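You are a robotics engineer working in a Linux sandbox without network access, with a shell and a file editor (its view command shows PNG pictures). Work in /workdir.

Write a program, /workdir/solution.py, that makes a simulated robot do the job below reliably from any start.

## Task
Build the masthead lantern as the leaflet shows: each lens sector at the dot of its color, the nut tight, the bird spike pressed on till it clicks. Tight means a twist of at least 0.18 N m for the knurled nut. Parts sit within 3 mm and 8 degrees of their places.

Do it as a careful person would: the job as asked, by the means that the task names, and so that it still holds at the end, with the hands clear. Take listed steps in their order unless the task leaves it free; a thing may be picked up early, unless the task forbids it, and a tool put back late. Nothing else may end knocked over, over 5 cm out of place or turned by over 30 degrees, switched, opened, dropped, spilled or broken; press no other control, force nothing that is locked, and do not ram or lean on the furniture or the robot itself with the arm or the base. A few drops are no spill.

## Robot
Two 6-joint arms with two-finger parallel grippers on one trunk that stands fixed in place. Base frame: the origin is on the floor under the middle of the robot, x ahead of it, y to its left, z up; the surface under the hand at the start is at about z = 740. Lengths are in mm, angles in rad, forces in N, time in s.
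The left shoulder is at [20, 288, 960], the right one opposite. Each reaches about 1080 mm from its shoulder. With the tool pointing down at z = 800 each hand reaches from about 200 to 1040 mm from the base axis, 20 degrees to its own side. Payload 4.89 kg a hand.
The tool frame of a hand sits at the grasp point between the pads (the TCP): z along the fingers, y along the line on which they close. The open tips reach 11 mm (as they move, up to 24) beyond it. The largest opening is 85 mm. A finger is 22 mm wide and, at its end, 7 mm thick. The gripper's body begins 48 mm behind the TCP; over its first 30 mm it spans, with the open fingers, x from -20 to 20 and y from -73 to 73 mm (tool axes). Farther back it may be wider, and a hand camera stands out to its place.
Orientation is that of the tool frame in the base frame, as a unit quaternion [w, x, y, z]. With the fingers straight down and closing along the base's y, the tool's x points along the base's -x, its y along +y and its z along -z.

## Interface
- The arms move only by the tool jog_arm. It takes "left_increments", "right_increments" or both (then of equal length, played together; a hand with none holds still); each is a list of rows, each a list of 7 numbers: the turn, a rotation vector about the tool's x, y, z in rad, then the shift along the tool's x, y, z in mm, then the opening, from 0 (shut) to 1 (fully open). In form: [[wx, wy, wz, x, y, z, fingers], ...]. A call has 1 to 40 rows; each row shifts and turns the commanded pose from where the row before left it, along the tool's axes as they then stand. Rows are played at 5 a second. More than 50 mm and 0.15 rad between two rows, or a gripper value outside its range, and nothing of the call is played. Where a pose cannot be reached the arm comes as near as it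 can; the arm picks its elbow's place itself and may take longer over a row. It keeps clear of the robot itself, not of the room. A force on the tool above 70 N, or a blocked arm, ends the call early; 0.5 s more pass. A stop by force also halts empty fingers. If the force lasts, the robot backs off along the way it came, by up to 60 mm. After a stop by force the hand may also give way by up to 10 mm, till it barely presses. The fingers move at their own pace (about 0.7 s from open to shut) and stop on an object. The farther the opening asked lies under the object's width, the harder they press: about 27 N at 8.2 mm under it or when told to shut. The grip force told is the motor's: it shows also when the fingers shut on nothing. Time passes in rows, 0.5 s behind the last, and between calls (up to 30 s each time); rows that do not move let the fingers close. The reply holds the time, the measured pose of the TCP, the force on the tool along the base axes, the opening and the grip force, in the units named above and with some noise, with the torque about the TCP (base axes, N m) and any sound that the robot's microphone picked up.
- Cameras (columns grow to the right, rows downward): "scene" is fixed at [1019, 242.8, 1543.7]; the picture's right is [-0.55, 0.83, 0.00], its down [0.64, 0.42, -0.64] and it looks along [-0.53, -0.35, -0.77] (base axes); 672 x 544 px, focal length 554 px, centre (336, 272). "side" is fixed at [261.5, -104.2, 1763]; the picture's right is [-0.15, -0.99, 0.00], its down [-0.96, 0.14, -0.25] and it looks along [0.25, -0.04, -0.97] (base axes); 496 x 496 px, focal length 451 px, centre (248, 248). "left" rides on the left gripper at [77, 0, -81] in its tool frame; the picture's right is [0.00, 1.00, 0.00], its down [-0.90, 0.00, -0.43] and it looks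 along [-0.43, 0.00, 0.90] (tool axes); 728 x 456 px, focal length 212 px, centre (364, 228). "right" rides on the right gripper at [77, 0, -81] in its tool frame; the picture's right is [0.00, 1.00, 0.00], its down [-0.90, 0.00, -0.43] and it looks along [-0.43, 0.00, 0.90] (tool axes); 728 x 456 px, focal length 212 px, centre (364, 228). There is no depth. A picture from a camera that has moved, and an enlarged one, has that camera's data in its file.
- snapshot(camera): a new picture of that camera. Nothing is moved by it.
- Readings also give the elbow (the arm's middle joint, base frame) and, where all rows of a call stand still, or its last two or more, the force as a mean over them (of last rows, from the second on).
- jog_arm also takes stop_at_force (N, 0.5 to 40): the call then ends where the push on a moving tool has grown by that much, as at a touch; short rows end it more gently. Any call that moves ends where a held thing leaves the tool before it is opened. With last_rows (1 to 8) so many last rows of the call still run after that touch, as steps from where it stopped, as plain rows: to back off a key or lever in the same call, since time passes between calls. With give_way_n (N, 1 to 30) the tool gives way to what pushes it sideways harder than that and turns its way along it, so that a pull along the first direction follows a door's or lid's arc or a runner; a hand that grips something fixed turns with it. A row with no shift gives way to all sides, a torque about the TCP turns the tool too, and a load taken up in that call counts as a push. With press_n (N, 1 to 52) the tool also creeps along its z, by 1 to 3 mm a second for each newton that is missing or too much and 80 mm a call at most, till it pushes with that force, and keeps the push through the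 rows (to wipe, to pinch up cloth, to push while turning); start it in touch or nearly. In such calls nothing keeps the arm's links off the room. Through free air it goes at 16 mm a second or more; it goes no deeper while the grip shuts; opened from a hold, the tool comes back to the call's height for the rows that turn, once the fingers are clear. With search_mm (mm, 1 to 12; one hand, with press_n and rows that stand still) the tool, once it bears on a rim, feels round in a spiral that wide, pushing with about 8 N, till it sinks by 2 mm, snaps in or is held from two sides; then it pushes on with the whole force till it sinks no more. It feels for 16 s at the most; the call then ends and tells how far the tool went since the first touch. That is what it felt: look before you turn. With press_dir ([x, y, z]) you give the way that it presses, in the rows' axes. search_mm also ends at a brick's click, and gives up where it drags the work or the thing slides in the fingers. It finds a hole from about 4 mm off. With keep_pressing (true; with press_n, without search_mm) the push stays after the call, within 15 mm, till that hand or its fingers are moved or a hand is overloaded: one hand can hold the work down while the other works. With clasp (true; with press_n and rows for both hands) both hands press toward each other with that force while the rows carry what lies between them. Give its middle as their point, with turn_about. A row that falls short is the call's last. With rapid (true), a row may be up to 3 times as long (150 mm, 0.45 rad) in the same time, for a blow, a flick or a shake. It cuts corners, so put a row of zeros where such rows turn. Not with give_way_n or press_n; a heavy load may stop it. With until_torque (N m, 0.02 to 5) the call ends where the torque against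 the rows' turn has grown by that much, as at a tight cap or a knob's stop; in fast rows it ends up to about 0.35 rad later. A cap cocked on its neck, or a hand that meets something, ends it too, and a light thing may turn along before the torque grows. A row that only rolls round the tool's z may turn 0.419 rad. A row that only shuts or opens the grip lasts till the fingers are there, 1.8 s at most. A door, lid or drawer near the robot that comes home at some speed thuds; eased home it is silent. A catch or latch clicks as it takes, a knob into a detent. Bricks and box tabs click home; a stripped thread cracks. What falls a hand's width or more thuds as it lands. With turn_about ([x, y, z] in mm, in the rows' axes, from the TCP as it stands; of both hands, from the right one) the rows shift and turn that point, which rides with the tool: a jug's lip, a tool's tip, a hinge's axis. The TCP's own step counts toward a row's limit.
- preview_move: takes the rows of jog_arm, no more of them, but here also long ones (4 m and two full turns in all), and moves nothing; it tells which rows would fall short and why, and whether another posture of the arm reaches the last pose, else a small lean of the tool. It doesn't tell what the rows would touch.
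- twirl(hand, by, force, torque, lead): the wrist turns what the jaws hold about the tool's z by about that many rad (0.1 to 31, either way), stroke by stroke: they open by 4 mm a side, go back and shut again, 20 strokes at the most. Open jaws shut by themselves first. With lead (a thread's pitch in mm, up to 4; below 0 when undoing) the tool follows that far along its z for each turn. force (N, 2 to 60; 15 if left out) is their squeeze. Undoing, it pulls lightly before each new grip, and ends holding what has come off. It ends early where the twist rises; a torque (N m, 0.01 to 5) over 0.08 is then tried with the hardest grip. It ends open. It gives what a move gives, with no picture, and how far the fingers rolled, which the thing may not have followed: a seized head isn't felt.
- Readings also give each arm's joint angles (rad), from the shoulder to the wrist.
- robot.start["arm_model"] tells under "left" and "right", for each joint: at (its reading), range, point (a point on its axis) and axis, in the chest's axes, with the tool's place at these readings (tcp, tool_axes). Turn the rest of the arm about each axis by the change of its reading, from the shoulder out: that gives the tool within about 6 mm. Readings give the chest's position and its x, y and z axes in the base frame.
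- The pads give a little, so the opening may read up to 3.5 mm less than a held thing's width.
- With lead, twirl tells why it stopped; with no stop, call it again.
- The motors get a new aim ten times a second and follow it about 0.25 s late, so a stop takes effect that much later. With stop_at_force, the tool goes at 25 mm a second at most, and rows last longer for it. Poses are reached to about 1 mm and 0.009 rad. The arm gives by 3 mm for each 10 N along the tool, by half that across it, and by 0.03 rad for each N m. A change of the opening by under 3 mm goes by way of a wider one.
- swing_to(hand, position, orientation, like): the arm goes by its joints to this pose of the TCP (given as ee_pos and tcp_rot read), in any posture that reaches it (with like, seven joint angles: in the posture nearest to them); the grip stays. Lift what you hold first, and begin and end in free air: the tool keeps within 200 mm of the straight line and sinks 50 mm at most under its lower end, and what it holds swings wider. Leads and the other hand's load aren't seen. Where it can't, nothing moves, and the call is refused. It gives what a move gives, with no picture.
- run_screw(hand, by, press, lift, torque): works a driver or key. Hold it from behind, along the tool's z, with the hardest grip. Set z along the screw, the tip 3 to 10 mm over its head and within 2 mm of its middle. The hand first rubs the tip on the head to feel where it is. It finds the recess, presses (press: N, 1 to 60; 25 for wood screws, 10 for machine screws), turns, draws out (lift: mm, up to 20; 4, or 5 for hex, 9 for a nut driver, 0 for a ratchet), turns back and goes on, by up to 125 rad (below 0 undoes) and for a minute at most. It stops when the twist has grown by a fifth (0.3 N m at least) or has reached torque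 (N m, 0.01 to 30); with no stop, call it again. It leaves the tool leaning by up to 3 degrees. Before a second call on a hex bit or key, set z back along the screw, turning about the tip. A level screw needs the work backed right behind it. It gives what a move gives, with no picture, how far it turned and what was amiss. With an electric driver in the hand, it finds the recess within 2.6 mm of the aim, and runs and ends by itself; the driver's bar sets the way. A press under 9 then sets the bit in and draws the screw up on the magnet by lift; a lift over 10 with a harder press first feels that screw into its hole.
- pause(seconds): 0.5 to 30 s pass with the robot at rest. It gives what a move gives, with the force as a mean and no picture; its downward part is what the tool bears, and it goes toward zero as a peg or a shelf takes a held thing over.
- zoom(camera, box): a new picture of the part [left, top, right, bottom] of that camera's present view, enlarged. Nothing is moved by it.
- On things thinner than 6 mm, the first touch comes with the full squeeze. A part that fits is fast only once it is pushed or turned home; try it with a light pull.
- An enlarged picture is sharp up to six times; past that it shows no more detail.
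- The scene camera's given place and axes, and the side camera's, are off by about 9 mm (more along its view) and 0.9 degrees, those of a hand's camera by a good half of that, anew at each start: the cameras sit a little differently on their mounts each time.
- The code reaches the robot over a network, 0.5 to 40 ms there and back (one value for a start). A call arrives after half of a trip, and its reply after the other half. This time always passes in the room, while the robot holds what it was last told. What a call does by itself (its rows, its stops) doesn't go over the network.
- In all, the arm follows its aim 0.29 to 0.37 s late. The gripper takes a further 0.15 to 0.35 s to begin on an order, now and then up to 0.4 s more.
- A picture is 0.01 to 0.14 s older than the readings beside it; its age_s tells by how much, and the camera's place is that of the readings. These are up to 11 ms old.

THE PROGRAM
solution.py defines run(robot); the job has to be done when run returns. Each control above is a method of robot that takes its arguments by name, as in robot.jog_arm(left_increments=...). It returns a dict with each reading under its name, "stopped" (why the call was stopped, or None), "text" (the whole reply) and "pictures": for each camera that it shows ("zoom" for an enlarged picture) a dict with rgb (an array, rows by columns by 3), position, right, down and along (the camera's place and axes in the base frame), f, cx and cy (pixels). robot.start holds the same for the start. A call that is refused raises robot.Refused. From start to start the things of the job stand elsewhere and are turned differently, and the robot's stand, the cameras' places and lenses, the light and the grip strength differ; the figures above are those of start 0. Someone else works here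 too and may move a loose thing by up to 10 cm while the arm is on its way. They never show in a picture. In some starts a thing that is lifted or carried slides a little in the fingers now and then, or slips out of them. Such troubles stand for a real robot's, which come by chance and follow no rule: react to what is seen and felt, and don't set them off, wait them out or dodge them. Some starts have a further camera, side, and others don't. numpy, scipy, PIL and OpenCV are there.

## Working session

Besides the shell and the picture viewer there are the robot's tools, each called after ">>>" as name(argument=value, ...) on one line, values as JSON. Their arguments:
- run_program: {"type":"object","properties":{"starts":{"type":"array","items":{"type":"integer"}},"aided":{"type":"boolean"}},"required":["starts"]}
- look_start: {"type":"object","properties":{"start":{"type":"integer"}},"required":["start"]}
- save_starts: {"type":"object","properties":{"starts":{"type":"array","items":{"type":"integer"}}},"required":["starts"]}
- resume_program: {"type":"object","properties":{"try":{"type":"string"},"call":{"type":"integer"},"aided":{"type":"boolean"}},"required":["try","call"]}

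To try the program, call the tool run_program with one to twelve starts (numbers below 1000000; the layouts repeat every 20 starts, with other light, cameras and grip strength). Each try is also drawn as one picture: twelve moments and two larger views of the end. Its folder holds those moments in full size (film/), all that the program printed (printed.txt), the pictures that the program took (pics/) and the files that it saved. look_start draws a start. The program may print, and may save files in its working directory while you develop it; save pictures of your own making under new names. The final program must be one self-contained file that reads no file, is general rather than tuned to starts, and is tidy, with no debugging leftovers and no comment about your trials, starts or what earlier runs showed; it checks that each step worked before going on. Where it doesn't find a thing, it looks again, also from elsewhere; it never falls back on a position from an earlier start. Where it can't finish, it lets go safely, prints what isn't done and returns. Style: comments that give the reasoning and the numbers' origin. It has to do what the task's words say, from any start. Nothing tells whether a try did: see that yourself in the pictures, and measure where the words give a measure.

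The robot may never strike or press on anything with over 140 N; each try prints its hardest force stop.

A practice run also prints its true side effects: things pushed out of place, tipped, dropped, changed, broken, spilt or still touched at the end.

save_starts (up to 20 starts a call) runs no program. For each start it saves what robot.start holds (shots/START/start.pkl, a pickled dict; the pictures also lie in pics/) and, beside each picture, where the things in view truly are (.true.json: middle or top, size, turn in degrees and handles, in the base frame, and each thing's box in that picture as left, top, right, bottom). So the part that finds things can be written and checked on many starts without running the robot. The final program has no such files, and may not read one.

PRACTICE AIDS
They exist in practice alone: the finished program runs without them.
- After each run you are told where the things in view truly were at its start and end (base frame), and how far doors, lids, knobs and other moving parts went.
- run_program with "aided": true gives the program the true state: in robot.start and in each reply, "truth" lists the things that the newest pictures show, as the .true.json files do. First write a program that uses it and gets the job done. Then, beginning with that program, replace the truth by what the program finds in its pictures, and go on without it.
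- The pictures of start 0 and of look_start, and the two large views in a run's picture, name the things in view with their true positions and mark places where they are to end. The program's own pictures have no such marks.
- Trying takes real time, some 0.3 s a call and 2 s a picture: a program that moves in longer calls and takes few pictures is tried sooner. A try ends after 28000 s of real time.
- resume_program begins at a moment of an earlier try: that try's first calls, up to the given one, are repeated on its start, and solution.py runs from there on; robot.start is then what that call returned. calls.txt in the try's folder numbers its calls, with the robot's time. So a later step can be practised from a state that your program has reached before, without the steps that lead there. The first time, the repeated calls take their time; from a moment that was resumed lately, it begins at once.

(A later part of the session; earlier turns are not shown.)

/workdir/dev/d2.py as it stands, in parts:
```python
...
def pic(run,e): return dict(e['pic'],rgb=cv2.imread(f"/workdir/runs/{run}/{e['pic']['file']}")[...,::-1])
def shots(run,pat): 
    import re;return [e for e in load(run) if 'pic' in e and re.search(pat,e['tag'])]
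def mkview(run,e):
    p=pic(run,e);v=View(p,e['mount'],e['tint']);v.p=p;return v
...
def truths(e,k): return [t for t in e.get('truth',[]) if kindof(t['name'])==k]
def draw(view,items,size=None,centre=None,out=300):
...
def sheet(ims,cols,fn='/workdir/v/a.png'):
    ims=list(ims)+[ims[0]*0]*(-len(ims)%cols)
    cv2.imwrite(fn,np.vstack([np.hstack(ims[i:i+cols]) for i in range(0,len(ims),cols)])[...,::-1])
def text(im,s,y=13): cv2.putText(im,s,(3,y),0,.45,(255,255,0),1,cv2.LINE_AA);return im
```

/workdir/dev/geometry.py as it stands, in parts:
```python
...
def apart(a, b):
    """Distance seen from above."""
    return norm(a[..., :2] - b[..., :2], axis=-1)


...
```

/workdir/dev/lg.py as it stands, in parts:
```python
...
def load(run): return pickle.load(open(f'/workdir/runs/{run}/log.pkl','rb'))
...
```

```bash
cd /workdir/dev; sed -n 270,530p job.py
```

```text
        length = 15 if part.kind == "spike" else shape.height
        for yaw, lean, share in product(yaws, deg(np.arange(-60, 61, 15)), (0.5, 0.25, 0.75)):
            axes = tool_axes(yaw, lean)
            tool = Pose(pose.out(np.array([part.grip_point[0], 0, share * length])) - (tip - 9) * axes[:, 2], axes)
            lowest = tool.pos[2] + tip * axes[2, 2] - 11 * abs(axes[2, 0])
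            yield tool.shifted(UP * max(0, self.table_z + 1 - lowest)), 3 * abs(abs(lean) - deg(40)) + 8 * abs(share - 0.5)

    def seats(self, arm, part, hold):
        """Where the part can be brought on the base: round parts may be turned any way."""
        seat = self.base @ part.place
        if part.sector:
            return [seat]
        ahead = arm.azimuth(Pose(seat.pos, tool_axes(0))) - yaw_and_lean(hold.axes.T)[0]
        return [Pose(seat.pos, spin(UP * (ahead + turn))) for turn in deg([0, 30, -30, 60, -60, 90, -90])]

    def parking_places(self, arm, part, hold, tool):
        """Free places within both arms' reach, for the part stood up or a quarter turn nearer to that."""
        obstacles = self.obstacles(but=part)
        free = (apart(self.free_spots[:, None], obstacles) - obstacles[:, 2]).min(1)
        score = np.minimum(free, 90) - 0.1 * apart(self.free_spots, np.array([500, 0, 0]))
        lean, tilt = yaw_and_lean(tool.axes)[1], part.tilt(tool @ hold)
        for spot, turn, tip in product(self.free_spots[np.argsort(-score)[:6]], deg([0, 40, -40, 80, -80]),
                                       deg([0] if tilt < 0.5 else [90, -90])):
            axes = tool_axes(turn, lean + tip) @ hold.axes
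            if abs(lean + tip) < deg(70) and part.tilt(Pose(spot, axes)) < max(0.5, tilt - 1):
                middle = axes @ part.shape.middle
                yield Pose(spot - [*middle[:2], (part.shape.hull @ axes[2]).min()], axes)

    def destination(self, arm, part, hold, tool, on_base):
        """The first place for the part, gripped like this, that the hand can get to; and how high to come in."""
        goals = self.seats(arm, part, hold) if on_base else self.parking_places(arm, part, hold, tool)
        lift, obstacles = (ROD_TOP + 14 - part.seat, self.leaflet) if on_base else (62, self.obstacles(but=part))
        for goal in goals:
            there = goal @ hold.inverse()
            if (arm.reaches(there) and arm.reaches(there.shifted(UP * lift))
                    and self.room(arm, there, part.width + 16, obstacles) > 3):
                return goal, lift
        return None, lift

    def plan(self, part):
        """Arm, grip and whether the part goes straight to the base or is first put down at a better place."""
        options, obstacles = [], self.obstacles(but=part)
        for arm in self.arms:
            for tool, handicap in self.grips(arm, part):
                if arm.reaches(tool) and arm.reaches(tool.shifted(60 * UP)):
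                    room = self.room(arm, tool, part.width + 16, obstacles)
                    options += [(room - handicap + 4 * (arm is self.busy_arm), arm, tool)] * bool(room > 1)
        options.sort(key=lambda option: -option[0])
        for direct in (True, False) if part.tilt(part.pose) < 0.5 else (False,):
            for _, arm, tool in options:
                hold = tool.inverse() @ part.pose
                goal, lift = self.destination(arm, part, hold, tool, direct)
                if goal:
                    self.use(arm)
                    there = goal @ hold.inverse()
                    if arm.can_visit([tool.shifted(60 * UP), tool, there.shifted(lift * UP), there]):
                        return arm, tool, direct
        raise Trouble(f"the {part.name} lies where no hand can take it")

    def pick(self, arm, part, tool):
        """False if the part turned out to be elsewhere or the fingers missed it."""
        arm.opening = min(85, part.width + 16)
        self.travel(arm, tool.shifted(60 * UP))
        before, middle = part.pose, part.middle
        found = detect(self.view(arm, middle, 55), part.kind, self.table_z, part.tilt(before) > 0.5,
                       lambda spot: self.vacant(spot, part))
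        if not found or found[0][0] < 0.5:
            self.search(part, middle)
            return False
        part.pose = found[0][1]
        planned, tool = tool, min((tool for tool, _ in self.grips(arm, part)),
                                  key=lambda other: norm(other.pos - tool.pos) + 100 * other.angle_to(tool))
        if (norm(tool.pos - planned.pos) > 8 or tool.angle_to(planned) > 0.2
                or self.room(arm, tool, arm.opening, self.obstacles(but=part)) < 1):
            return False
        drop = part.pose.out(part.shape.hull)[:, 2].max() + 4 - arm.hull(tool, arm.opening)[:, 2].min()
        arm.settle(tool.shifted(drop * UP), 0 * UP)
        if not arm.touch(-drop * UP, 6):
            if abs(arm.tool.pos[2] - tool.pos[2]) > 0.6:
                arm.move(arm.aim.shifted(0.8 * UP * (tool.pos[2] - arm.tool.pos[2])))
            arm.grip(0)
            if abs(arm.width - part.width + 1) < 4:
                self.held = part
                self.note_hold(arm.tool, part.pose)
                return True
        self.let_go(arm, part.width + 16)
        return False

    def let_go(self, arm, opening):
        self.held = None
        arm.grip(opening)
        for _ in range(2):
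            if arm.move(arm.aim.shifted(-25 * arm.aim.axes[:, 2]), step=10):
                break

    def measure_hold(self, arm):
        """How the part really sits between the fingers: it may have slid or turned on the way."""
        part, pose = self.held, arm.tool @ self.hold
        self.check_grip(arm)
        middle = pose.out(part.shape.middle)
        view = self.view(arm, middle, 38)
        turns = deg(np.arange(-20, 21, 4)) if part.sector else [0]
        pose, _ = best_of(view, part.shape, [pose.turned(UP * turn, middle) for turn in turns], 4, 0.7)
        pose, share = fit(view, part.shape, pose, freedom(1, 1, 0.2, 0.02, 0.1 * part.sector), (8, 5, 3, 2))
        if share > 0.45:
            self.note_hold(view.nominal @ arm.camera.inverse(), pose)

    def note_hold(self, tool, pose):
        """Across the fingers the part is always in the middle, whatever the camera says."""
        self.hold = tool.inverse() @ pose
        self.off_middle = self.hold.out(self.held.grip_point)[1]
        self.hold.pos[1] -= self.off_middle

    def bottom(self, arm):
        return (arm.tool @ self.hold).pos[2] - self.table_z

    def tool_for(self, goal):
        """The hand's pose that brings the held part there; a tilt too small to be sure of is left alone."""
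        tool = goal @ self.hold.inverse()
        level = Pose(tool.pos, tool_axes(yaw_and_lean(tool.axes)[0], yaw_and_lean(self.busy_arm.aim.axes)[1]))
        return level.shifted(goal.pos - level.out(self.hold.pos)) if level.angle_to(tool) < 0.03 else tool

    def put_down(self, arm):
        part = self.held
        goal, lift = self.destination(arm, part, self.hold, arm.aim, on_base=False)
        if goal is None:
            raise Trouble(f"there is no room to put the {part.name} down")
        self.travel(arm, self.tool_for(goal).shifted(lift * UP))
        arm.move(arm.aim.shifted((10 - lift) * UP), step=20)
        arm.touch(-12 * UP, 3, 2)
        self.check_grip(arm)
        part.pose = arm.tool @ self.hold
        self.let_go(arm, part.width + 16)
        self.search(part, part.middle)

    def hover_over_base(self, arm, part):
        """Carry the part over its seat and measure both. Returns the seat, or None if that is out of reach."""
        for _ in range(4):
            seat, lift = self.destination(arm, part, self.hold, arm.aim, on_base=True)
            if seat is None:
                return None
            self.travel(arm, self.tool_for(seat).shifted(lift * UP))
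            before = self.base
            if self.track_base(arm):
                self.measure_hold(arm)
                return self.base @ before.inverse() @ seat
            self.search_base(arm)
        raise Trouble("the lantern base cannot be measured")

    def thread_on_rod(self, arm, part, seat):
        """True once the part is down the rod as far as the hand can follow it."""
        tool = self.tool_for(seat)
        arm.settle(tool.shifted(UP * (ROD_TOP + 4 - part.seat)), self.hold.pos)
        lowest = max(self.table_z + 90, tool.pos[2] - (3 if part.kind == "spike" else 1))
        for force in (6, 10, 14):
            stopped = arm.touch(UP * (lowest - arm.aim.pos[2]), force)
            self.check_grip(arm)
            height = self.bottom(arm) - part.seat
            if not stopped or height < (8 if part.kind == "nut" else 1) or force > 6 and self.bottom(arm) > ROD_TOP - 3:
                break
        return height < HANGS_ABOVE.get(part.kind, 1.8)

    def lower_into_groove(self, arm, part, seat):
        """True once the sector's foot is in the groove."""
        outward = 3 * seat.axes[:, 0]
        arm.move(self.tool_for(seat).shifted(outward + 52 * UP), step=25)
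        if arm.touch(-40 * UP, 5):
            self.check_grip(arm)
            return False
        self.measure_hold(arm)
        arm.move(self.tool_for(seat).shifted(9 * UP - 0.7 * seat.axes[:, 0]), step=2)
        arm.touch(UP * (18 - self.bottom(arm)), 8, 1.5)
        self.check_grip(arm)
        return self.bottom(arm) < 21

    def mount(self, arm, part):
        for _ in range(4):
            seat = self.hover_over_base(arm, part)
            if seat is None:
                return self.put_down(arm)
            if (self.lower_into_groove if part.sector else self.thread_on_rod)(arm, part, seat):
                self.let_go(arm, arm.width + 9)
                return self.check_seat(arm, part)
            arm.move(arm.aim.shifted(UP * (ROD_TOP + 14 - self.bottom(arm))), step=10)
        raise Trouble(f"the {part.name} does not go into its place")

    def inspect_base(self, arm):
        for _ in range(3):
            axes = tool_axes(*yaw_and_lean(arm.aim.axes))
            arm.opening = 85
            self.travel(arm, arm.within_reach(Pose(self.base.pos + 205 * UP, axes)))
            view = self.track_base(arm)
            if view:
                return view
            self.search_base(arm)
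        raise Trouble("the lantern base cannot be measured")

    def check_seat(self, arm, part):
        view = self.inspect_base(arm)
        seat = self.base @ part.place.shifted(6 * UP * (part.kind == "nut"))
        pose, share = fit(view, part.shape, seat, freedom(0.7, 0.7, 1.5, 0.04, 0.04 * part.sector))
        top = part.shape.middle + UP * part.shape.height / 2
        print(part.name, round(share, 2), seat.into(pose.out(top)) - top)
        part.seated = True

    def install(self, part):
        near = None
        for _ in range(12):
            try:
                if part.pose is None:
                    self.search(part, near)
                arm, tool, direct = self.plan(part)
                if self.pick(arm, part, tool):
                    self.mount(arm, part) if direct else self.put_down(arm)
            except Dropped:
                print(f"The {part.name} slipped from the fingers.")
                near, part.pose = (self.busy_arm.tool.pos + part.middle) / 2, None
                self.let_go(self.busy_arm, part.width + 16)
            if part.seated:
                return
        raise Trouble(f"the {part.name} could not be put in place")

    def tighten(self, nut):
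        """Turn the nut in strokes while pressing down on it, so that the table's friction holds the loose base."""
        arm, proofs = self.busy_arm, 0
        for _ in range(20):
            ahead = arm.azimuth(Pose(self.base.pos, tool_axes(0)))
            begin = Pose(self.base.pos + UP * (nut.seat + 3 + fingertip(nut.width)), tool_axes(ahead + 2))
            arm.opening = nut.width + 14
            self.travel(arm, begin.shifted(30 * UP))
            self.track_base(arm)
            begin.pos[:2] = self.base.pos[:2]
            arm.settle(begin.shifted(15 * UP), 0 * UP)
            arm.touch(-15 * UP, 5)
            arm.grip(0)
            begin = arm.aim
            arm.play([begin.turned(-0.1 * row * UP, begin.pos) for row in range(1, 41)], press_n=15, until_torque=TIGHT)
            arm.aim = arm.tool
            stopped, rolled = arm.stopped, wrap(begin.yaw - arm.tool.yaw - 2) + 2
            print("stroke", round(rolled, 2), arm.twist, round(arm.tool.pos[2] - begin.pos[2], 1), round(np.degrees(self.base.yaw), 1), arm.width)
            self.let_go(arm, nut.width + 14)
            proofs += bool(stopped)
            if proofs == 2:
                return
        raise Trouble("the nut does not get tight")

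    def build(self):
        self.explore()
        for part in self.parts:
            self.install(part)
            if part.kind == "nut":
                self.tighten(part)
        self.park(self.busy_arm)


def run(robot):
    builder = Builder(robot)
    builder.build()
```

```bash
cd /workdir/dev; cat devwrap.py build.py lg.py d2.py fake.py; sed -n 95,172p aided1.py
```

```text
# ---- practice logging ----
import pickle, sys, time, traceback, builtins
_run = run
class _Proxy:
    def __init__(s, robot):
        s.r = robot; s.start = robot.start; s.Refused = robot.Refused; s.log = []; s.n = 0; s.t = 0; s.truth = robot.start.get('truth')
    def tag(s):
        f = sys._getframe(2); names = []; part = ''
        while f and f.f_code.co_name not in ('build', 'run'):
            names.append(f.f_code.co_name)
            if f.f_code.co_name == 'install': part = f.f_locals['part'].kind
            f = f.f_back
        return part + ':' + '/'.join(n for n in names[::-1] if n not in ('install', 'play', 'move', 'picture', 'view', '<listcomp>', 'explore', 'mount', 'wrapper'))
    def __getattr__(s, name):
        def f(**k):
            r = getattr(s.r, name)(**k)
            e = {a: b for a, b in r.items() if a not in ('pictures', 'text')}
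            e['msg'] = ' | '.join(l for l in r['text'].split('\n') if not l.startswith(('left_', 'right_', 'chest', 't:')))
            e['call'] = name; e['args'] = {a: (b if not a.endswith('increments') else len(b)) for a, b in k.items()}; e['tag'] = s.tag()
            s.t = r.get('t', s.t)
            for c, p in (r.get('pictures') or {}).items():
                s.n += 1; fn = f'i{s.n:03d}.jpg'; cv2.imwrite(fn, p['rgb'][..., ::-1], [cv2.IMWRITE_JPEG_QUALITY, 97])
                e['pic'] = {a: b for a, b in p.items() if a != 'rgb'}; e['pic']['file'] = fn
                arm = s.b.arms[k['camera'] == 'right']
                e.update(side=arm.side, mount=arm.mount, tint=arm.table_tint, pos=arm.tool.pos, axes=arm.tool.axes)
            if 'truth' in r: s.truth = r['truth']
            s.log.append(e); return r
        return f
    def note(s, *a, **k):
        s.log.append(dict(call='note', tag=s.tag(), t=s.t, msg=' '.join(str(x) for x in a), **k))
def run(robot):
    global print
    np.set_printoptions(precision=2, suppress=True)
    R = _Proxy(robot); t0 = time.process_time()
    print = R.note
    init = Builder.__init__
    def grab(self, robot): init(self, robot); R.b = self
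    Builder.__init__ = grab
    def spy(name, show):
        inner = globals()[name]
        def wrapper(*a, **k):
            out = inner(*a, **k); msg = show(a, out)
            if msg: R.note('#' + name, msg)
            return out
        globals()[name] = wrapper
    def pp(p): return f'{p.pos.round(1)} y{np.degrees(p.yaw):.1f} zz{p.axes[2, 2]:.2f}'
    spy('detect', lambda a, o: o and a[1] + ' ' + '; '.join(f'{s:.2f} {pp(p)}' for s, p in o[:2]))
    spy('detect_base', lambda a, o: o and f'{o[0]:.2f} {pp(o[1])}')
    spy('adjust', lambda a, o: 'failed' if o[0] is None else f'{len(a[0])} {o[0][:3]} {np.degrees(o[0][3:])} {pp(o[1])} {o[2]:.2f}')
    def spym(name, show):
        inner = getattr(Builder, name)
        def wrapper(self, *a, **k):
            out = inner(self, *a, **k); R.note('#' + name, show(self, a, out), base=(self.base.pos, self.base.axes), hold=self.hold and (self.hold.pos, self.hold.axes)); return out
        setattr(Builder, name, wrapper)
    spym('track_base', lambda b, a, o: f'{bool(o)} {pp(b.base)}')
    spym('measure_hold', lambda b, a, o: f'{b.hold.pos} off {b.off_middle:.2f} {pp(a[0].tool @ b.hold)}')
    spym('plan', lambda b, a, o: f'{o[0].side} {o[1].pos.round()} {np.degrees(yaw_and_lean(o[1].axes)).round()} {o[2]}')
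    spym('identify', lambda b, a, o: '; '.join(f'{p.kind} {p.pose and p.middle.round()}' for p in b.parts if not p.seated))
    spym('lower_into_groove', lambda b, a, o: f'{o} {b.bottom(a[0]):.1f}')
    spym('thread_on_rod', lambda b, a, o: f'{o} {b.bottom(a[0]):.1f}')
    try:
        if 'experiment' in globals(): experiment(R, Builder(R))
        else: _run(R)
    except Exception as e:
        R.note('EXC', traceback.format_exc()); builtins.print('EXC', repr(e)[:80])
    builtins.print('t', round(R.t), 'cpu', round(time.process_time() - t0), 'pics', R.n)
    pickle.dump(R.log, open('log.pkl', 'wb'))
import sys,re
d='/workdir/dev/'
s='\n\n'.join(re.sub(r'^from (geometry|motion|vision) import \*\n+','',open(d+f).read(),flags=re.M) for f in('geometry.py','motion.py','vision.py','job.py'))
if 'final' not in sys.argv: s+=open(d+'devwrap.py').read()+''.join(open(d+f).read() for f in sys.argv[1:])
open('/workdir/solution.py','w').write(s);compile(s,'s','exec');print(len(s.split('\n')),'lines')
import pickle,sys,re,glob,numpy as np
def short(m): return re.sub(r"(left|right) joints allow[^|]*\|?|stopped in |the force on the tool |; the commanded pose.*|\((left|right) hand\)|changed by as much as was asked",'',m)
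def load(run): return pickle.load(open(f'/workdir/runs/{run}/log.pkl','rb'))
def runs(first,last=None): return [p.split('/')[-2] for p in sorted(glob.glob('/workdir/runs/*/log.pkl'),key=lambda p:(p.split('/')[-2][:3],int(p.split('start')[-1].split('/')[0]))) if int(first)<=int(p.split('/')[-2][:3])<=int(last or first)]
if __name__=='__main__':
    # lg.py RUN t0 t1 [regex on line] [truth name]
    L=load(sys.argv[1]);t0,t1=float(sys.argv[2]),float(sys.argv[3]);pat=sys.argv[4] if len(sys.argv)>4 else '';name=sys.argv[5] if len(sys.argv)>5 else None;t=0
    for i,e in enumerate(L):
        t=e.get('t',t)
        if not t0<=t<=t1: continue
        a=e.get('args',{});side='left' if any('left' in str(x) for x in list(a)+list(a.values())) else 'right'
        tag=e['tag'].split(':');s=f"{t:.1f} {tag[0]}:{'/'.join(x[:7] for x in tag[1].split('/')[-2:] if x)} "+(e['pic']['file'] if 'pic' in e else '')
        if side+'_ee_pos' in e: s+=f"{side[0]} {e[side+'_ee_pos']} F{e[side+'_force']} w{e[side+'_width']}"
        s+=' '+(short(e['msg'])[-700 if 'EXC' in e['msg'] else 0:][:700 if e['call']=='note' else 130] if e['call']!='zoom' else '')
        if name and 'truth' in e: s+=' '+' '.join(f"{x['centre']} y{x['yaw']} t{x['tilt']}" for x in e['truth'] if name in x['name'])
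        s=re.sub(' +',' ',s.replace(', ',','))
        if re.search(pat,('N ' if e['call']=='note' else '')+s): print(s)
import sys;sys.path.insert(0,'/workdir/dev')
from lg import load,runs
from job import *
np.set_printoptions(precision=2,suppress=True,linewidth=170)
def pic(run,e): return dict(e['pic'],rgb=cv2.imread(f"/workdir/runs/{run}/{e['pic']['file']}")[...,::-1])
def shots(run,pat): 
    import re;return [e for e in load(run) if 'pic' in e and re.search(pat,e['tag'])]
def mkview(run,e):
    p=pic(run,e);v=View(p,e['mount'],e['tint']);v.p=p;return v
def kindof(name):
    for k in SHAPES:
        if k in name.split(): return k
def truths(e,k): return [t for t in e.get('truth',[]) if kindof(t['name'])==k]
def draw(view,items,size=None,centre=None,out=300):
    im=((view.p['rgb']/255.)**.6*255).astype('u1');s=1;o=np.zeros(2)
    if size:
        c=view.project(centre);h=size*view.scale(centre);s=out/(2*h);o=c-h
        im=cv2.warpAffine(im,np.array([[s,0,-o[0]*s],[0,s,-o[1]*s]]),(out,out),flags=cv2.INTER_CUBIC)
    im=np.ascontiguousarray(im)
    for S,P in items:
        _,px,al=view.trace(S,P);f,_=view.nearest(px,al,1.5)
        for u,g in zip(px,f): cv2.circle(im,tuple(((u-o)*s*16).astype(int)),12,(0,255,0) if g else (255,0,255),-1,cv2.LINE_AA,4)
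    return im
def sheet(ims,cols,fn='/workdir/v/a.png'):
    ims=list(ims)+[ims[0]*0]*(-len(ims)%cols)
    cv2.imwrite(fn,np.vstack([np.hstack(ims[i:i+cols]) for i in range(0,len(ims),cols)])[...,::-1])
def text(im,s,y=13): cv2.putText(im,s,(3,y),0,.45,(255,255,0),1,cv2.LINE_AA);return im
import sys,pickle,json,glob,time,traceback
sys.path.insert(0,'/workdir/dev')
import job
from job import *
np.set_printoptions(precision=1,suppress=True,linewidth=170)
def kindof(name):
    for k in SHAPES:
        if k in name.split(): return k
class Fake:
    class Refused(Exception): pass
    def __init__(s,n):
        s.start=pickle.load(open(f'/workdir/shots/{n}/start.pkl','rb'));s.state=dict(s.start);s.rows=0;s.b=None;s.worst=99
    def jog_arm(s,**k):
        side='left' if 'left_increments' in k else 'right';rows=k[side+'_increments'];assert len(rows)<=40
        w,x,y,z=s.state[side+'_tcp_rot'];P=Pose(s.state[side+'_ee_pos'],Rotation.from_quat([x,y,z,w]).as_matrix());arm=s.b.arms[side=='right']
        for r in rows:
            assert norm(r[:3])<=.15 and norm(r[3:6])<=50,r
            P=P@Pose(r[3:6],spin(r[:3]));s.rows+=1
            _,st,roll=arm.posture(P)
            if st>812 or abs(roll)>3 or norm(arm.out_to_wrist(P))<295 and s.rows>60: s.bad.add((side,int(st/10)*10,round(roll),int(norm(arm.out_to_wrist(P))/10)*10))
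        x,y,z,w=Rotation.from_matrix(P.axes).as_quat();op=rows[-1][6]*85
        s.state.update({side+'_tcp_rot':[w,x,y,z],side+'_ee_pos':P.pos,side+'_width':max(op,s.part.width-1) if op==0 else op,'stopped':'x' if 'until_torque' in k else None});return s.state
    def preview_move(s,**k):
        rows=list(k.values())[0]
        if len(rows)>40 or sum(norm(r[3:6]) for r in rows)>4000 or sum(norm(r[:3]) for r in rows)>12.5: s.bad.add('preview')
        return dict(text='every row')
def setup(n):
    R=Fake(n);R.bad=set();B=Builder(R);R.b=B;T=[]
    for f in glob.glob(f'/workdir/shots/{n}/**/*.true.json',recursive=True):
        j=json.load(open(f));j=j if isinstance(j,list) else list(j.values())[-1]
        T+=[t for t in j if all(t['centre']!=u['centre'] for u in T)]
    for t in T:
        k=kindof(t['name']);c=np.array(t['centre'])
        if t['name']=='leaflet':
            nn=heading(deg(t['yaw']+90));e=np.cross(UP,nn)
            B.leaflet=np.array([(*(c+nn*(d-96)+e*s)[:2],12,740+min(20+1.7*d,250)) for s in range(-210,211,20) for d in range(10,200,20)]);continue
        ax=spin(UP*deg(t['yaw']-90*(k=='base'))*(k in DOTS or k=='base'));p=c-ax@SHAPES[k].middle;p[2]=740
        if k=='base': B.base=Pose(p,ax)
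        else: next(q for q in B.parts if q.kind==k and q.pose is None).pose=Pose(p,ax)
    sp=np.array([(x,y,740.) for x in range(380,800,30) for y in range(-400,400,30)]);B.free_spots=sp[apart(sp[:,None],B.leaflet).min(1)>75] if len(B.leaflet) else sp
    B.view=lambda *a:None;B.track_base=lambda a:True;B.measure_hold=lambda a:None
    def cs(arm,part): B.inspect_base(arm);part.seated=True
    B.check_seat=cs
    def search(part,near):
        if part.tilt(part.pose)<.1 and part.pose.axes[2,2]<0: part.pose=part.pose@Pose(UP*part.shape.height,spin([np.pi,0,0]))
        if part.tilt(part.pose)<.1 and not part.sector: part.pose=Pose(part.pose.pos)
    B.search=search;job.detect=lambda *a:[(1,R.part.pose)];job.print=lambda *a:None
    plan=B.plan;R.out=[]
    def p2(part):
        o=plan(part);R.out.append(o[0].side[0]+('' if o[2] else '*')+(f'({part.kind})' if B.room(o[0],o[1],part.width+16,B.obstacles(part))<6 else ''));return o
    B.plan=p2
    return R,B
def one(n):
    R,B=setup(n);t0=time.time()
    try:
        for part in B.parts:
            R.part=part
            if part.pose is None: R.out.append('?');continue
            B.install(part)
            if part.kind=='nut': B.tighten(part)
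    except Trouble as e: R.out.append(str(e))
    return f"{n} {B.base.pos[:2]} {' '.join(R.out)} rows {R.rows} {time.time()-t0:.0f}s {R.bad or ''}"
if __name__=='__main__':
    from multiprocessing import Pool
    with Pool(2) as p:
        for l in p.imap(one,range(20)): print(l[:230])
                w,H,tz=DISC[name.rstrip('12')];below=tz+fingertip(w);p=c+UP*below
                sc,yaw=max((min(room(p,tool_axes(y),w+18,name),15)-abs(y)*2,y) for y in deg(np.arange(-90,91,15)))
                if sc<8: print('tight',name,sc)
                ax=ax2=tool_axes(yaw);p2=b+UP*(seat+below)
            A.opening=w+18
            A.travel(p+UP*60,ax,TZ+185);look(A,c+UP*H/2,4,'near '+name)
            t2=get(name)
            if t2['centre']!=t['centre']: print('MOVED2',R.t,t['centre'],t['yaw'],sh(name));continue
            A.settle(p+UP*(H+3-(below-fingertip(w))),ax)
            if not A.move(A.aim_pos-UP*(H+3-(below-fingertip(w))),stop_at_force=8): print('bump',name,A.force)
            A.grip(0);w0=A.width;held[0]=key
            mid=lambda:A.pos-UP*(below-H/2)
            look(A,mid(),3.5,'gripped '+name);t0=get(name);rel0=A.axes.T@(t0['centre']-A.pos)
            if A.width<w-5: print('MISSED',sh(name));A.grip(w+18);A.move(A.aim_pos+UP*100);continue
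            R.tag='carry '+name
            ok=A.travel(np.array([*p2[:2],TZ+146+below]),ax2,TZ+146+below)
            if not ok: print('carry stop',name,R.t,A.pos,R.log[-1]['msg'][:150])
            if lost(A,w,name): continue
            look(A,mid(),3.5,'held '+name);t1=get(name);rel=A.axes.T@(t1['centre']-A.pos)
            d=rel-rel0
            if np.linalg.norm(d)>1.4 or t1['tilt']>1: print('SLID',name,R.t,d,t1['tilt'],w0,A.width)
            else: d*=0
            look(A,b+UP*6,3.5,'base '+name);b2,bow2=base()
            if np.linalg.norm(b2-b)>0 or abs(wrap(bow2-bow))>.001: print('base moved',b2-b,np.degrees(wrap(bow2-bow)))
            p2=p2+b2-b-A.axes@d
            R.tag='place '+name
            if name in SECT:
                A.move(p2+UP*52+heading(a2)*3,ax2)
                if A.move(p2+UP*12+heading(a2)*3,stop_at_force=5):
                    A.settle(p2+UP*10,ax2);look(A,mid(),3.5,'over '+name);A.move(A.aim_pos-UP*10,stop_at_force=4)
                R.note('err',(A.pos-p2)@heading(a2),(A.pos-p2)@heading(a2+np.pi/2))
                pass;R.note('bottom',A.pos[2]-p2[2]+16)
                if lost(A,w,name): continue
                A.grip(A.width+8);A.move(A.aim_pos-ax2[:,2]*25)
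            else:
                A.settle(p2+UP*(138-seat),ax2)
                for f in (5,8):
                    ok=A.move(np.array([*A.aim_pos[:2],max(TZ+90,p2[2]-(3 if name=='spike' else 1))]),stop_at_force=f)
                    R.note('bottom',A.pos[2]-p2[2]+seat,A.force)
                    if ok or A.pos[2]-p2[2]<(8 if name=='nut' else 1.5):break
                if lost(A,w,name): continue
                A.grip(w+10)
            A.opening=min(85,w+30) if name not in SECT else A.opening
            A.move(np.array([*A.aim_pos[:2],TZ+(215 if name=='spike' else 175)]));A.grip(85)
            look(A,b+UP*((seat or 16)+H/2),3.5,'seated '+name);t=get(name)
            e=t['foot_top_z'][0]-TZ-(seat or 16)
            if abs(e)>1 and not(name=='nut' and e<8) or t['tilt']>1: print('UNSEATED',sh(name),sh('base'))
            done.add(key);held[0]=None;return
    part('driver',10);part('core1',32)
    for n in SECT: part(n)
    part('deck',55);part('core2',74);part('anchor',69);part('hood',97);part('nut',111)
    b,bow=base()
    T=min(arms,key=lambda A:abs(np.linalg.norm((b-A.pivot)[:2])-450));Hd=other(T)
    if T is not cur[0]: park(Hd);cur[0]=T
    R.tag='hold'
    z=get('nut')['foot_top_z'][0]
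    T.opening=40;ax=tool_axes(T.azimuth(b,tool_axes(0)))
    pn=np.array([*b[:2],z+3.5+fingertip(26)])
    T.travel(pn+UP*40,ax,TZ+185);T.settle(pn+UP*15,ax);T.move(T.aim_pos-UP*15,stop_at_force=5)
    az=Hd.azimuth(b,tool_axes(0));opts=[]
    for turn in np.arange(-40,41,10):
        ax=tool_axes(az+deg(turn),deg(45));p=b-heading(az+deg(turn))*20+UP*6-ax@[11,0,fingertip(66)]
        keep=known.pop('lantern base');r=room(p,ax,66,'base');known['lantern base']=keep
        opts.append((min(r,25)-abs(turn)/20-100*(not Hd.reaches(p,ax)),turn,p,ax))
    sc,turn,p,ax=max(opts,key=lambda o:o[0]);Hd.opening=66
    back=p+UP*6-ax[:,2]*110
    r1=Hd.travel(back,ax,TZ+200);r2=Hd.move(p+UP*6,ax);m=R.log[-1]['msg'][:100]
    Hd.move(Hd.aim_pos-UP*10,stop_at_force=4)
    if not(r1 and r2) or sc<10: print('hold',round(sc),turn,r1,r2,m)
    Hd.play(Hd.rest(6),press_n=20,press_dir=[float(v) for v in -ax.T@UP],keep_pressing=True);Hd.resync()
    R.tag='twirl'
    for i in range(4):
        T.read(R.twirl(hand=T.side,by=22,lead=1.0,torque=0.26));T.resync();m=R.log[-1]['msg']
        look(T,b+UP*115,3,'twirled');print(m[-50:],get('nut')['foot_top_z'],get('base')['yaw'])
        if 'tight' in m or T.reply['stopped']: break
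    T.grip(45);T.move(T.aim_pos+UP*20);T.move(T.aim_pos+UP*30);Hd.read(T.reply);Hd.resync();Hd.move(Hd.aim_pos+UP*10);Hd.move(Hd.aim_pos+UP*5);Hd.move(back)
    part('spike',125)
    park(cur[0]);print('end',R.t)
```

View /workdir/start0/pics/000_scene.png

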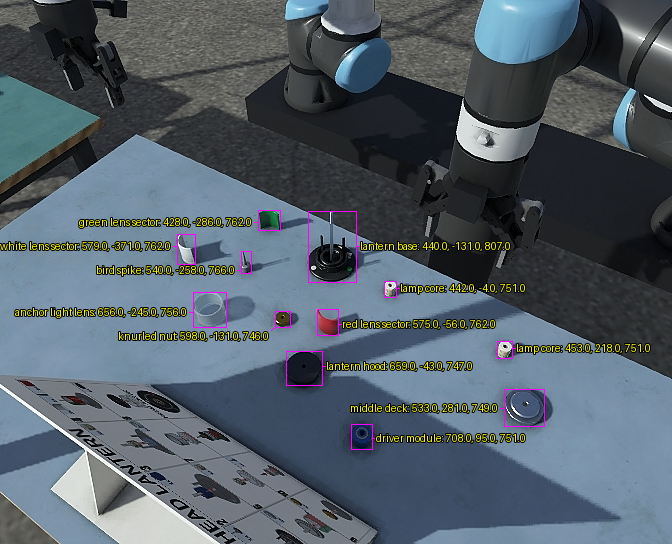

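```bash
cd /workdir/dev; ls ../runs | tail -8; ls ../runs/021_start21 | grep -v '^i[0-9]'; python lg.py 021_start21 500 2000 '^N' | tail -25
```

```text
018_start9
019_start9
020_start21
020_start24
021_start21
021_start24
021_start30
021_start32
calls.txt
film
film.png
log.pkl
pics
printed.txt
solution.py
```

```bash
cd /workdir/dev; python lg.py 021_start21 0 2000 '^N' | tail -22; python - <<'E'
from d2 import *
ims=[]
for run in ('021_start21','021_start24'):
    S=shots(run,'^hood.*track_base')
    for e in S[:4]:
        v=mkview(run,e);t=truths(e,'base')[0];print(run,e['pic']['file'],e['tag'],t['centre'],t['yaw'],[ (x['centre'],x['tilt']) for x in truths(e,'hood')])
        ims.append(text(draw(v,[],85,np.array([*t['centre'][:2],770.]),300),e['pic']['file']))
sheet(ims,4)
E
```

```text
495.9 hood:inspect/search_ #detect_base 0.60 [553.6 110.5 741.7] y-156.1 zz1.00
495.9 : run
 else: _run(R)
 ~~~~^^^
 File "solution.py",line 1174,in run
 builder.build()
 ~~~~~~~~~~~~~^^
 File "solution.py",line 1166,in build
 self.install(part)
 ~~~~~~~~~~~~^^^^^^
 File "solution.py",line 1130,in install
 self.mount(arm,part) if direct else self.put_down(arm)
 ~~~~~~~~~~^^^^^^^^^^^
 File "solution.py",line 1099,in mount
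 return self.check_seat(arm,part)
 ~~~~~~~~~~~~~~~^^^^^^^^^^^
 File "solution.py",line 1115,in check_seat
 view = self.inspect_base(arm)
 File "solution.py",line 1112,in inspect_base
 raise Trouble("the lantern base cannot be measured")
<run_path>.Trouble: the lantern base cannot be measured

021_start21 i073.jpg hood:hover_over_base/track_base [554.0, 111.0, 807.0] -66.0 [([554.0, 110.0, 893.0], 0)]
021_start21 i075.jpg hood:check_seat/inspect_base/track_base [554.0, 111.0, 807.0] -66.0 [([554.0, 111.0, 844.0], 0)]
021_start21 i077.jpg hood:check_seat/inspect_base/track_base [554.0, 111.0, 807.0] -66.0 [([554.0, 111.0, 844.0], 0)]
021_start21 i079.jpg hood:check_seat/inspect_base/track_base [554.0, 111.0, 807.0] -66.0 [([554.0, 111.0, 844.0], 0)]
021_start24 i071.jpg hood:hover_over_base/track_base [349.0, 13.0, 807.0] -26.0 [([350.0, 10.0, 893.0], 1)]
021_start24 i073.jpg hood:check_seat/inspect_base/track_base [349.0, 13.0, 807.0] -26.0 [([349.0, 13.0, 844.0], 0)]
021_start24 i075.jpg hood:check_seat/inspect_base/track_base [349.0, 13.0, 807.0] -26.0 [([349.0, 13.0, 844.0], 0)]
021_start24 i077.jpg hood:check_seat/inspect_base/track_base [349.0, 13.0, 807.0] -26.0 [([349.0, 13.0, 844.0], 0)]
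```

View /workdir/v/a.png

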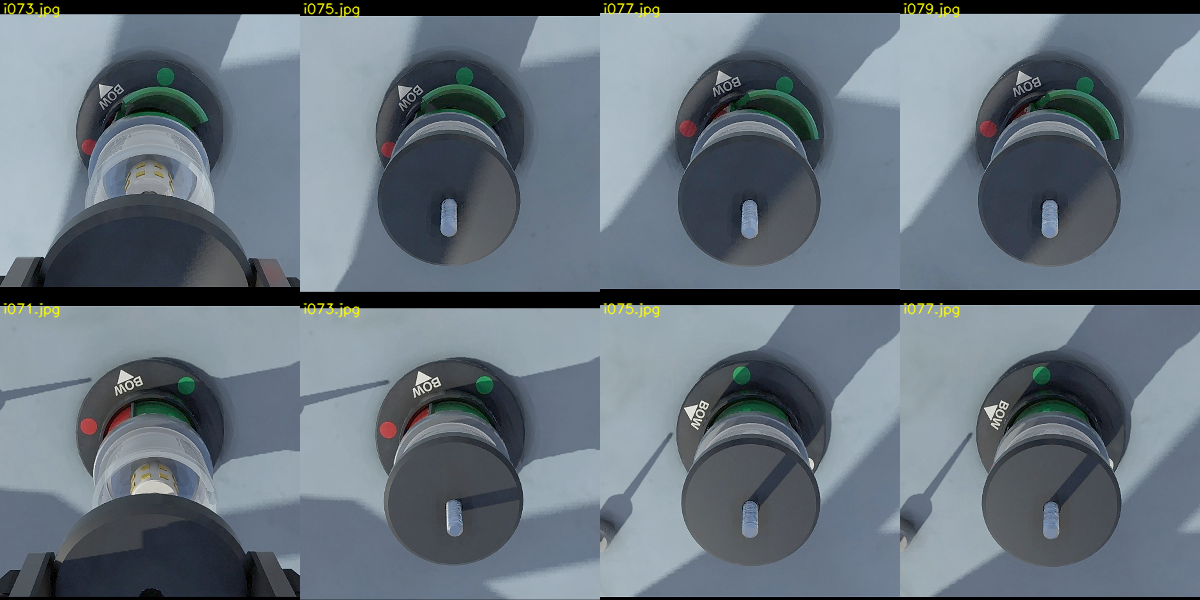

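```bash
cd /workdir/dev; python - <<'E'
from d2 import *
ims=[]
run='021_start21'
last=None
for e in load(run):
    if 'truth' in e:
        s=[(k,x['centre'],x['tilt']) for k in('red','green','white','deck') for x in truths(e,k) if apart(np.array(x['centre']),np.array([554,111,0]))<50 and x['centre'][2]<830]
        if s!=last and s: print(round(e.get('t',0) or 0),e.get('pic',{}).get('file'),e['tag'],s)
        last=s
E
python lg.py 021_start21 0 2000 '^N.*(green|white|deck):' | cut -c1-170
```

```text
272 None red:lower_into_groove/touch [('red', [550.0, 87.0, 791.0], 1)]
274 None red:lower_into_groove [('red', [551.0, 90.0, 788.0], 1)]
276 None red:lower_into_groove/touch [('red', [551.0, 91.0, 781.0], 1)]
278 None red:let_go/grip [('red', [550.0, 92.0, 778.0], 0)]
306 None green:lower_into_groove/touch [('red', [550.0, 92.0, 778.0], 0), ('green', [534.0, 123.0, 791.0], 1)]
308 None green:lower_into_groove [('red', [551.0, 92.0, 778.0], 0), ('green', [538.0, 122.0, 787.0], 1)]
310 None green:lower_into_groove/touch [('red', [551.0, 92.0, 778.0], 1), ('green', [538.0, 121.0, 781.0], 1)]
311 None green:let_go/grip [('red', [551.0, 92.0, 778.0], 0), ('green', [532.0, 126.0, 778.0], 20)]
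337 None white:lower_into_groove/touch [('red', [551.0, 92.0, 778.0], 0), ('green', [532.0, 126.0, 778.0], 20), ('white', [574.0, 119.0, 790.0], 0)]
338 None white:lower_into_groove [('red', [551.0, 92.0, 778.0], 0), ('green', [532.0, 126.0, 778.0], 20), ('white', [571.0, 118.0, 787.0], 0)]
340 None white:lower_into_groove/touch [('red', [551.0, 92.0, 778.0], 1), ('green', [531.0, 127.0, 778.0], 24), ('white', [571.0, 119.0, 781.0], 0)]
342 None white:let_go/grip [('red', [551.0, 92.0, 778.0], 0), ('green', [532.0, 126.0, 778.0], 20), ('white', [570.0, 118.0, 778.0], 0)]
372 None deck:thread_on_rod/touch [('red', [551.0, 92.0, 778.0], 0), ('green', [532.0, 126.0, 778.0], 20), ('white', [570.0, 118.0, 778.0], 0), ('deck', [554.0, 111.0, 815.0], 0)]
374 None deck:let_go/grip [('red', [551.0, 91.0, 778.0], 0), ('green', [532.0, 126.0, 778.0], 20), ('white', [570.0, 118.0, 778.0], 0), ('deck', [554.0, 111.0, 804.0], 0)]
406 None core:thread_on_rod/touch [('red', [551.0, 91.0, 778.0], 0), ('green', [531.0, 125.0, 778.0], 20), ('white', [571.0, 117.0, 778.0], 0), ('deck', [554.0, 110.0, 804.0], 0)]
281.7 green: #plan right [394. -62. 802.] [-110. 15.] True
289.4 green:pick #detect green 0.60 [387.7 -81.9 739.8] y72.0 zz1.00
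300.9 green:hover_o #track_base True [553.8 110.5 739.8] y-156.1 zz1.00
300.9 green:hover_o #measure_hold [-3.39 -0.42 65.47] off -0.62 [553. 111.1 888.7] y146.6 zz1.00
305.9 green:lower_i #measure_hold [-2.92 -0.55 65.59] off -0.52 [550. 111.8 769.3] y147.3 zz1.00
309.6 green: #lower_into_groove True 18.7
315.2 green:check_s/inspect #track_base True [554.2 110.2 739.8] y-156.3 zz1.00
315.2 green:check_s green sector 0.38 [ 0.09 -0.89 0.16]
315.2 white: #plan right [514. -86. 801.] [ 61. -15.] True
320.4 white:pick #detect white 0.81 [ 506.2 -100.5 739.8] y61.3 zz1.00
332.1 white:hover_o #track_base True [553.8 110.4 739.8] y-156.0 zz1.00
332.1 white:hover_o #measure_hold [-0.34 -0.05 63.34] off -0.48 [554.7 110.5 887.4] y23.6 zz1.00
336.8 white:lower_i #measure_hold [-0.16 -0. 63.3 ] off -0.45 [557.2 111.7 767.6] y24.1 zz1.00
340.3 white: #lower_into_groove True 19.0
345.8 white:check_s/inspect #track_base True [553.8 110.5 739.8] y-156.4 zz1.00
345.8 white:check_s white sector 0.43 [-0.56 -0.03 -0.14]
345.8 deck: #plan right [453. 301. 763.] [52. 0.] True
349.8 deck:pick #detect deck 0.86 [453.7 301.2 739.8] y0.0 zz1.00
362.6 deck:hover_o #track_base True [553.9 110.4 739.8] y-156.3 zz1.00
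362.6 deck:hover_o #measure_hold [-0.64 -0.02 23.48] off -0.54 [554.7 111.1 888.2] y-15.4 zz1.00
372.5 deck: #thread_on_rod True 65.5
377.8 deck:check_s/inspect #track_base True [553.7 110.3 739.8] y-156.3 zz1.00
377.8 deck:check_s middle deck 0.75 [-0.11 -0.11 0.25]
```

```bash
cd /workdir/dev; python lg.py 021_start21 300 316 '' green | cut -c1-220; python - <<'E'
from d2 import *
ims=[]
run='021_start21'
for e in shots(run,'^(red|green|white):.*(lower|check_seat)'):
    v=mkview(run,e)
    ims.append(text(draw(v,[],60,np.array([554,111,780.]),400),e['pic']['file']+e['tag'][:25]))
sheet([ims[i] for i in (0,2,4,1,3,5)],3)
E
```

```text
300.9 green:hover_o/travel r [536.0,122.5,951.0] F[-0.3,-0.2,0.7] w41.3 [536.0,122.0,911.0] y146.0 t1
300.9 green:hover_o/track_b i051.jpg [536.0,122.0,911.0] y146.0 t1
300.9 green:hover_o #track_base True [553.8 110.5 739.8] y-156.1 zz1.00
300.9 green:hover_o/measure i052.jpg [536.0,122.0,911.0] y146.0 t1
300.9 green:hover_o #measure_hold [-3.39 -0.42 65.47] off -0.62 [553. 111.1 888.7] y146.6 zz1.00
303.2 green:lower_i r [533.1,123.7,871.2] F[-0.1,-0.6,-0.6] w41.3 [533.0,123.0,831.0] y147.0 t1
305.9 green:lower_i/touch r [533.4,123.1,831.8] F[-0.1,-0.3,-1.0] w41.3 [534.0,123.0,791.0] y147.0 t1
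305.9 green:lower_i/measure i053.jpg [534.0,123.0,791.0] y147.0 t1
305.9 green:lower_i #measure_hold [-2.92 -0.55 65.59] off -0.52 [550. 111.8 769.3] y147.3 zz1.00
307.8 green:lower_i r [537.6,121.7,827.3] F[-3.2,0.8,0.0] w41.3 [538.0,122.0,787.0] y148.0 t1
309.6 green:lower_i/touch r [537.7,121.7,821.0] F[0.6,-0.2,3.1] w41.3 [538.0,121.0,781.0] y148.0 t1
309.6 green: #lower_into_groove True 18.7
311.3 green:let_go/grip r [537.6,121.7,820.0] F[0.7,0.0,-0.8] w51.0 [532.0,126.0,778.0] y148.0 t20
312.8 green:let_go r [532.2,124.3,844.3] F[-0.4,0.6,0.4] w51.0 [532.0,126.0,778.0] y148.0 t20
315.2 green:inspect/travel r [553.5,110.9,944.8] F[0.0,0.4,0.7] w85.2 [532.0,126.0,778.0] y148.0 t20
315.2 green:inspect/track_b i054.jpg [532.0,126.0,778.0] y148.0 t20
315.2 green:check_s/inspect #track_base True [554.2 110.2 739.8] y-156.3 zz1.00
315.2 green:check_s green sector 0.38 [ 0.09 -0.89 0.16]
315.2 white:plan/can_vis every row is in reach [532.0,126.0,778.0] y148.0 t20
315.2 white: #plan right [514. -86. 801.] [ 61. -15.] True
```

View /workdir/v/a.png

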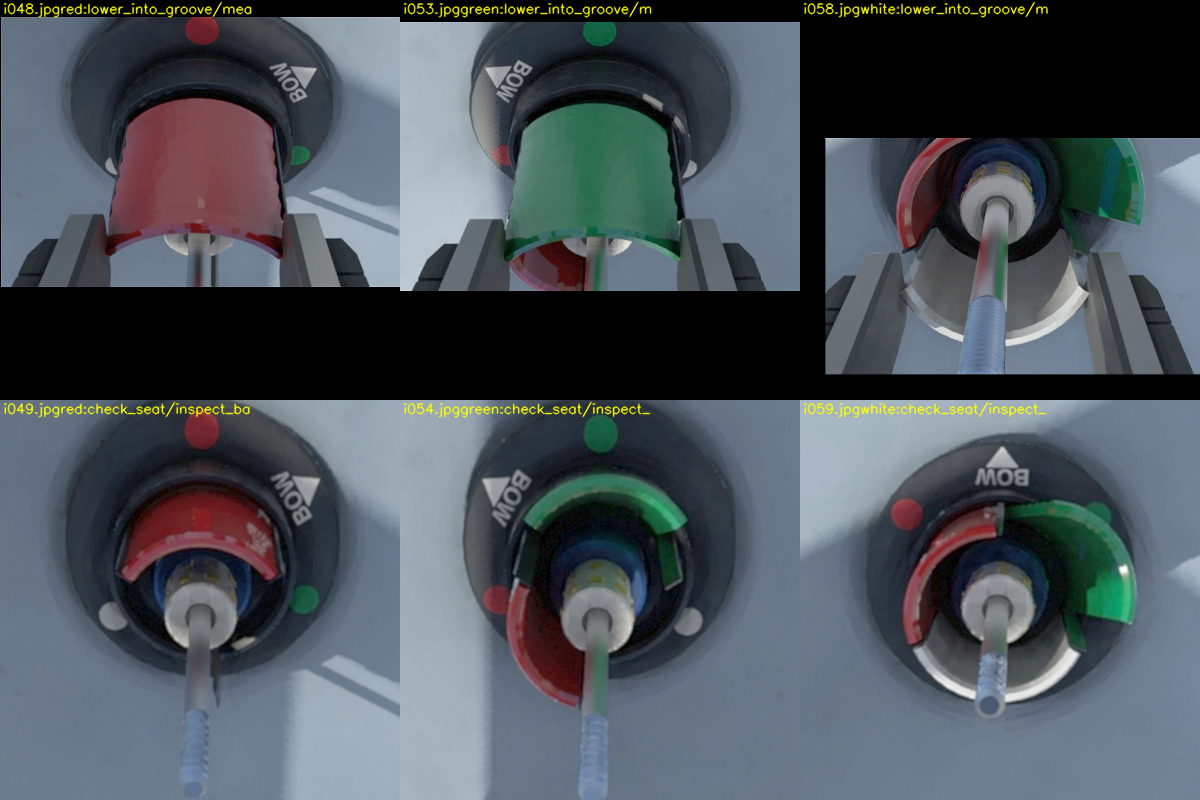

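```bash
cd /workdir/dev; cat t_seat.py data.py; python lg.py 021_start32 0 2000 '^N.*(identify|adjust)' | cut -c1-400; python - <<'E'
from d2 import *
run='021_start32'
e=load(run)[0]
for e in load(run):
    for t in e.get('truth',[]):
        if t['name']=='leaflet': L=t
print(L)
S=shots(run,'survey')
ims=[cv2.resize(pic(run,e)['rgb'],(400,250)) for e in S[:12]]
sheet(ims,3)
E
```

```text
from t_stack import *
def one(run):
    out=[]
    for e in shots(run,'seated'):
        name=e['tag'].split()[1]
        if name not in DOTS or (run,e['side']) not in MOUNT or not truths(e,'base') or not truths(e,name): continue
        v=mkview(run,e);T=tpose(truths(e,'base')[0]);n=[k for k,_ in ORDER].index(name)
        B,s=fit(v,stack(2),T,freedom(2,2,yaw=.05));B,_=fit(v,DOT_SHAPE,B,freedom(.7,.7,yaw=.03),(3,2,1.5))
        S=SHAPES[name];P0=B@Pose([0,0,16],spin(UP*DOTS[name]));t=truths(e,name)[0]
        best=[]
        for lean in deg(np.arange(-15,31,2.5)):
            Q=P0.turned(P0.axes[:,1]*lean,P0.out(np.array([25 if lean>0 else 14,0,0])))
            best.append((sweep(v,S,Q,np.zeros((1,3)),.6)[0],lean,Q))
        _,lean,Q=max(best,key=lambda b:b[0])
        P,s=fit(v,S,Q,freedom(.7,.7,.5,.04,.04))
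        top=P0.into(P.out(np.array([24,0,44])))-[24,0,44]
        im=draw(v.p,v,[(S,P)],42,P0.out(S.middle),200)
        out.append(text(im,f"{run[9:]} t{t['tilt']:.0f} z{t['foot_top_z'][0]-740:.0f} s{s:.2f}"));cv2.putText(im,str(top.round(1)),(3,195),0,.45,(255,255,0),1,cv2.LINE_AA)
    return out
with Pool(2) as p: R=sum(p.map(one,RUNS),[])
sheet(R[:42],7)
import sys,os; sys.path.insert(0,'/workdir/dev')
from lg import load
from vision import *
import vision,geometry;vision.Pose=geometry.Pose
import pickle
np.set_printoptions(precision=2,suppress=True,linewidth=160)
RUNS=['016_start1','016_start2']+[f'018_start{s}' for s in (0,3,4,5,6,7,8,9,10,11,12,13)]
def pic(run,e): return dict(e['pic'],rgb=cv2.imread(f"/workdir/runs/{run}/{e['pic']['file']}")[...,::-1])
def shots(run,tag): return [e for e in load(run) if 'pic' in e and e['tag'].startswith(tag) and 'side' in e]
def kindof(name):
    for k in ('base','driver','core','deck','anchor','hood','nut','spike','red','green','white'):
        if k in name.split(): return k
def tpose(t):
    k=kindof(t['name']);S=SHAPES[k];ax=spin(UP*deg(t['yaw']-90*(k=='base')));c=np.array(t['centre'])
    p=c-ax@S.middle;p[2]=t['foot_top_z'][0]
    return Pose(p,ax)
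def truths(e,k): return [t for t in e['truth'] if kindof(t['name'])==k]
def draw(p,view,items,size=None,centre=None,out=300):
    im=((p['rgb']/255.)**.6*255).astype('u1');s=1;o=np.zeros(2)
    if size:
        c=view.project(centre);h=size*view.scale(centre);s=out/(2*h);o=c-h
        im=cv2.warpAffine(im,np.array([[s,0,-o[0]*s],[0,s,-o[1]*s]]),(out,out),flags=cv2.INTER_CUBIC)
    im=np.ascontiguousarray(im)
    for S,P in items:
        _,px,al=view.trace(S,P);f,_=view.nearest(px,al,1.5)
        for u,g in zip(px,f): cv2.circle(im,tuple(((u-o)*s*16).astype(int)),12,(0,255,0) if g else (255,0,255),-1,cv2.LINE_AA,4)
    return im
def sheet(ims,cols,fn='/workdir/v/a.png'):
    ims=list(ims)+[ims[0]*0]*(-len(ims)%cols)
    cv2.imwrite(fn,np.vstack([np.hstack(ims[i:i+cols]) for i in range(0,len(ims),cols)])[...,::-1])
def text(im,s): cv2.putText(im,s,(3,13),0,.45,(255,255,0),1,cv2.LINE_AA);return im
MOUNT=pickle.load(open('/workdir/dev/mounts.pkl','rb')) if os.path.exists('/workdir/dev/mounts.pkl') else {}
_T={}
def tabletint(run,side):
    if (run,side) not in _T:
        _T[run,side]=np.median([np.log(pic(run,e)['rgb'][::6,::6].astype('f4')+12)@TINT.T for e in shots(run,'survey') if e['side']==side],axis=(0,1,2))
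    return _T[run,side]
def mkview(run,e,cal=True):
    p=pic(run,e);v=View(p,MOUNT.get((run,e['side']),[np.zeros(6)])[0]*cal,tabletint(run,e['side']));v.p=p;return v
107.5 :calibra #adjust 11 [-2.18 -6.41 4.09] [0.58 0.21 0.05] [302.5 -24.7 740.3] y-173.6 zz1.00 0.19
165.8 :calibra #adjust 11 [ 1.63 -0.32 9.18] [ 0.14 -0.72 -0.33] [302.2 -24.6 740. ] y-173.6 zz1.00 0.20
165.8 : #identify driver [ 486. -250. 751.]; core [235. 122. 751.]; red [388. 47. 762.]; green [376. -77. 762.]; white [ 333. -225. 762.]; deck [430. 219. 749.]; core [482. 24. 751.]; anchor [ 297. -340. 756.]; hood [613. 136. 747.]; nut [ 390. -152. 745.]; spike [ 560. -191. 766.]
{'name': 'leaflet', 'centre': [701.0, -127.0, 873.0], 'size': [420.0, 193.0, 265.0], 'yaw': -87.0, 'tilt': 0, 'foot_top_z': [740.0, 1005.0]}
```

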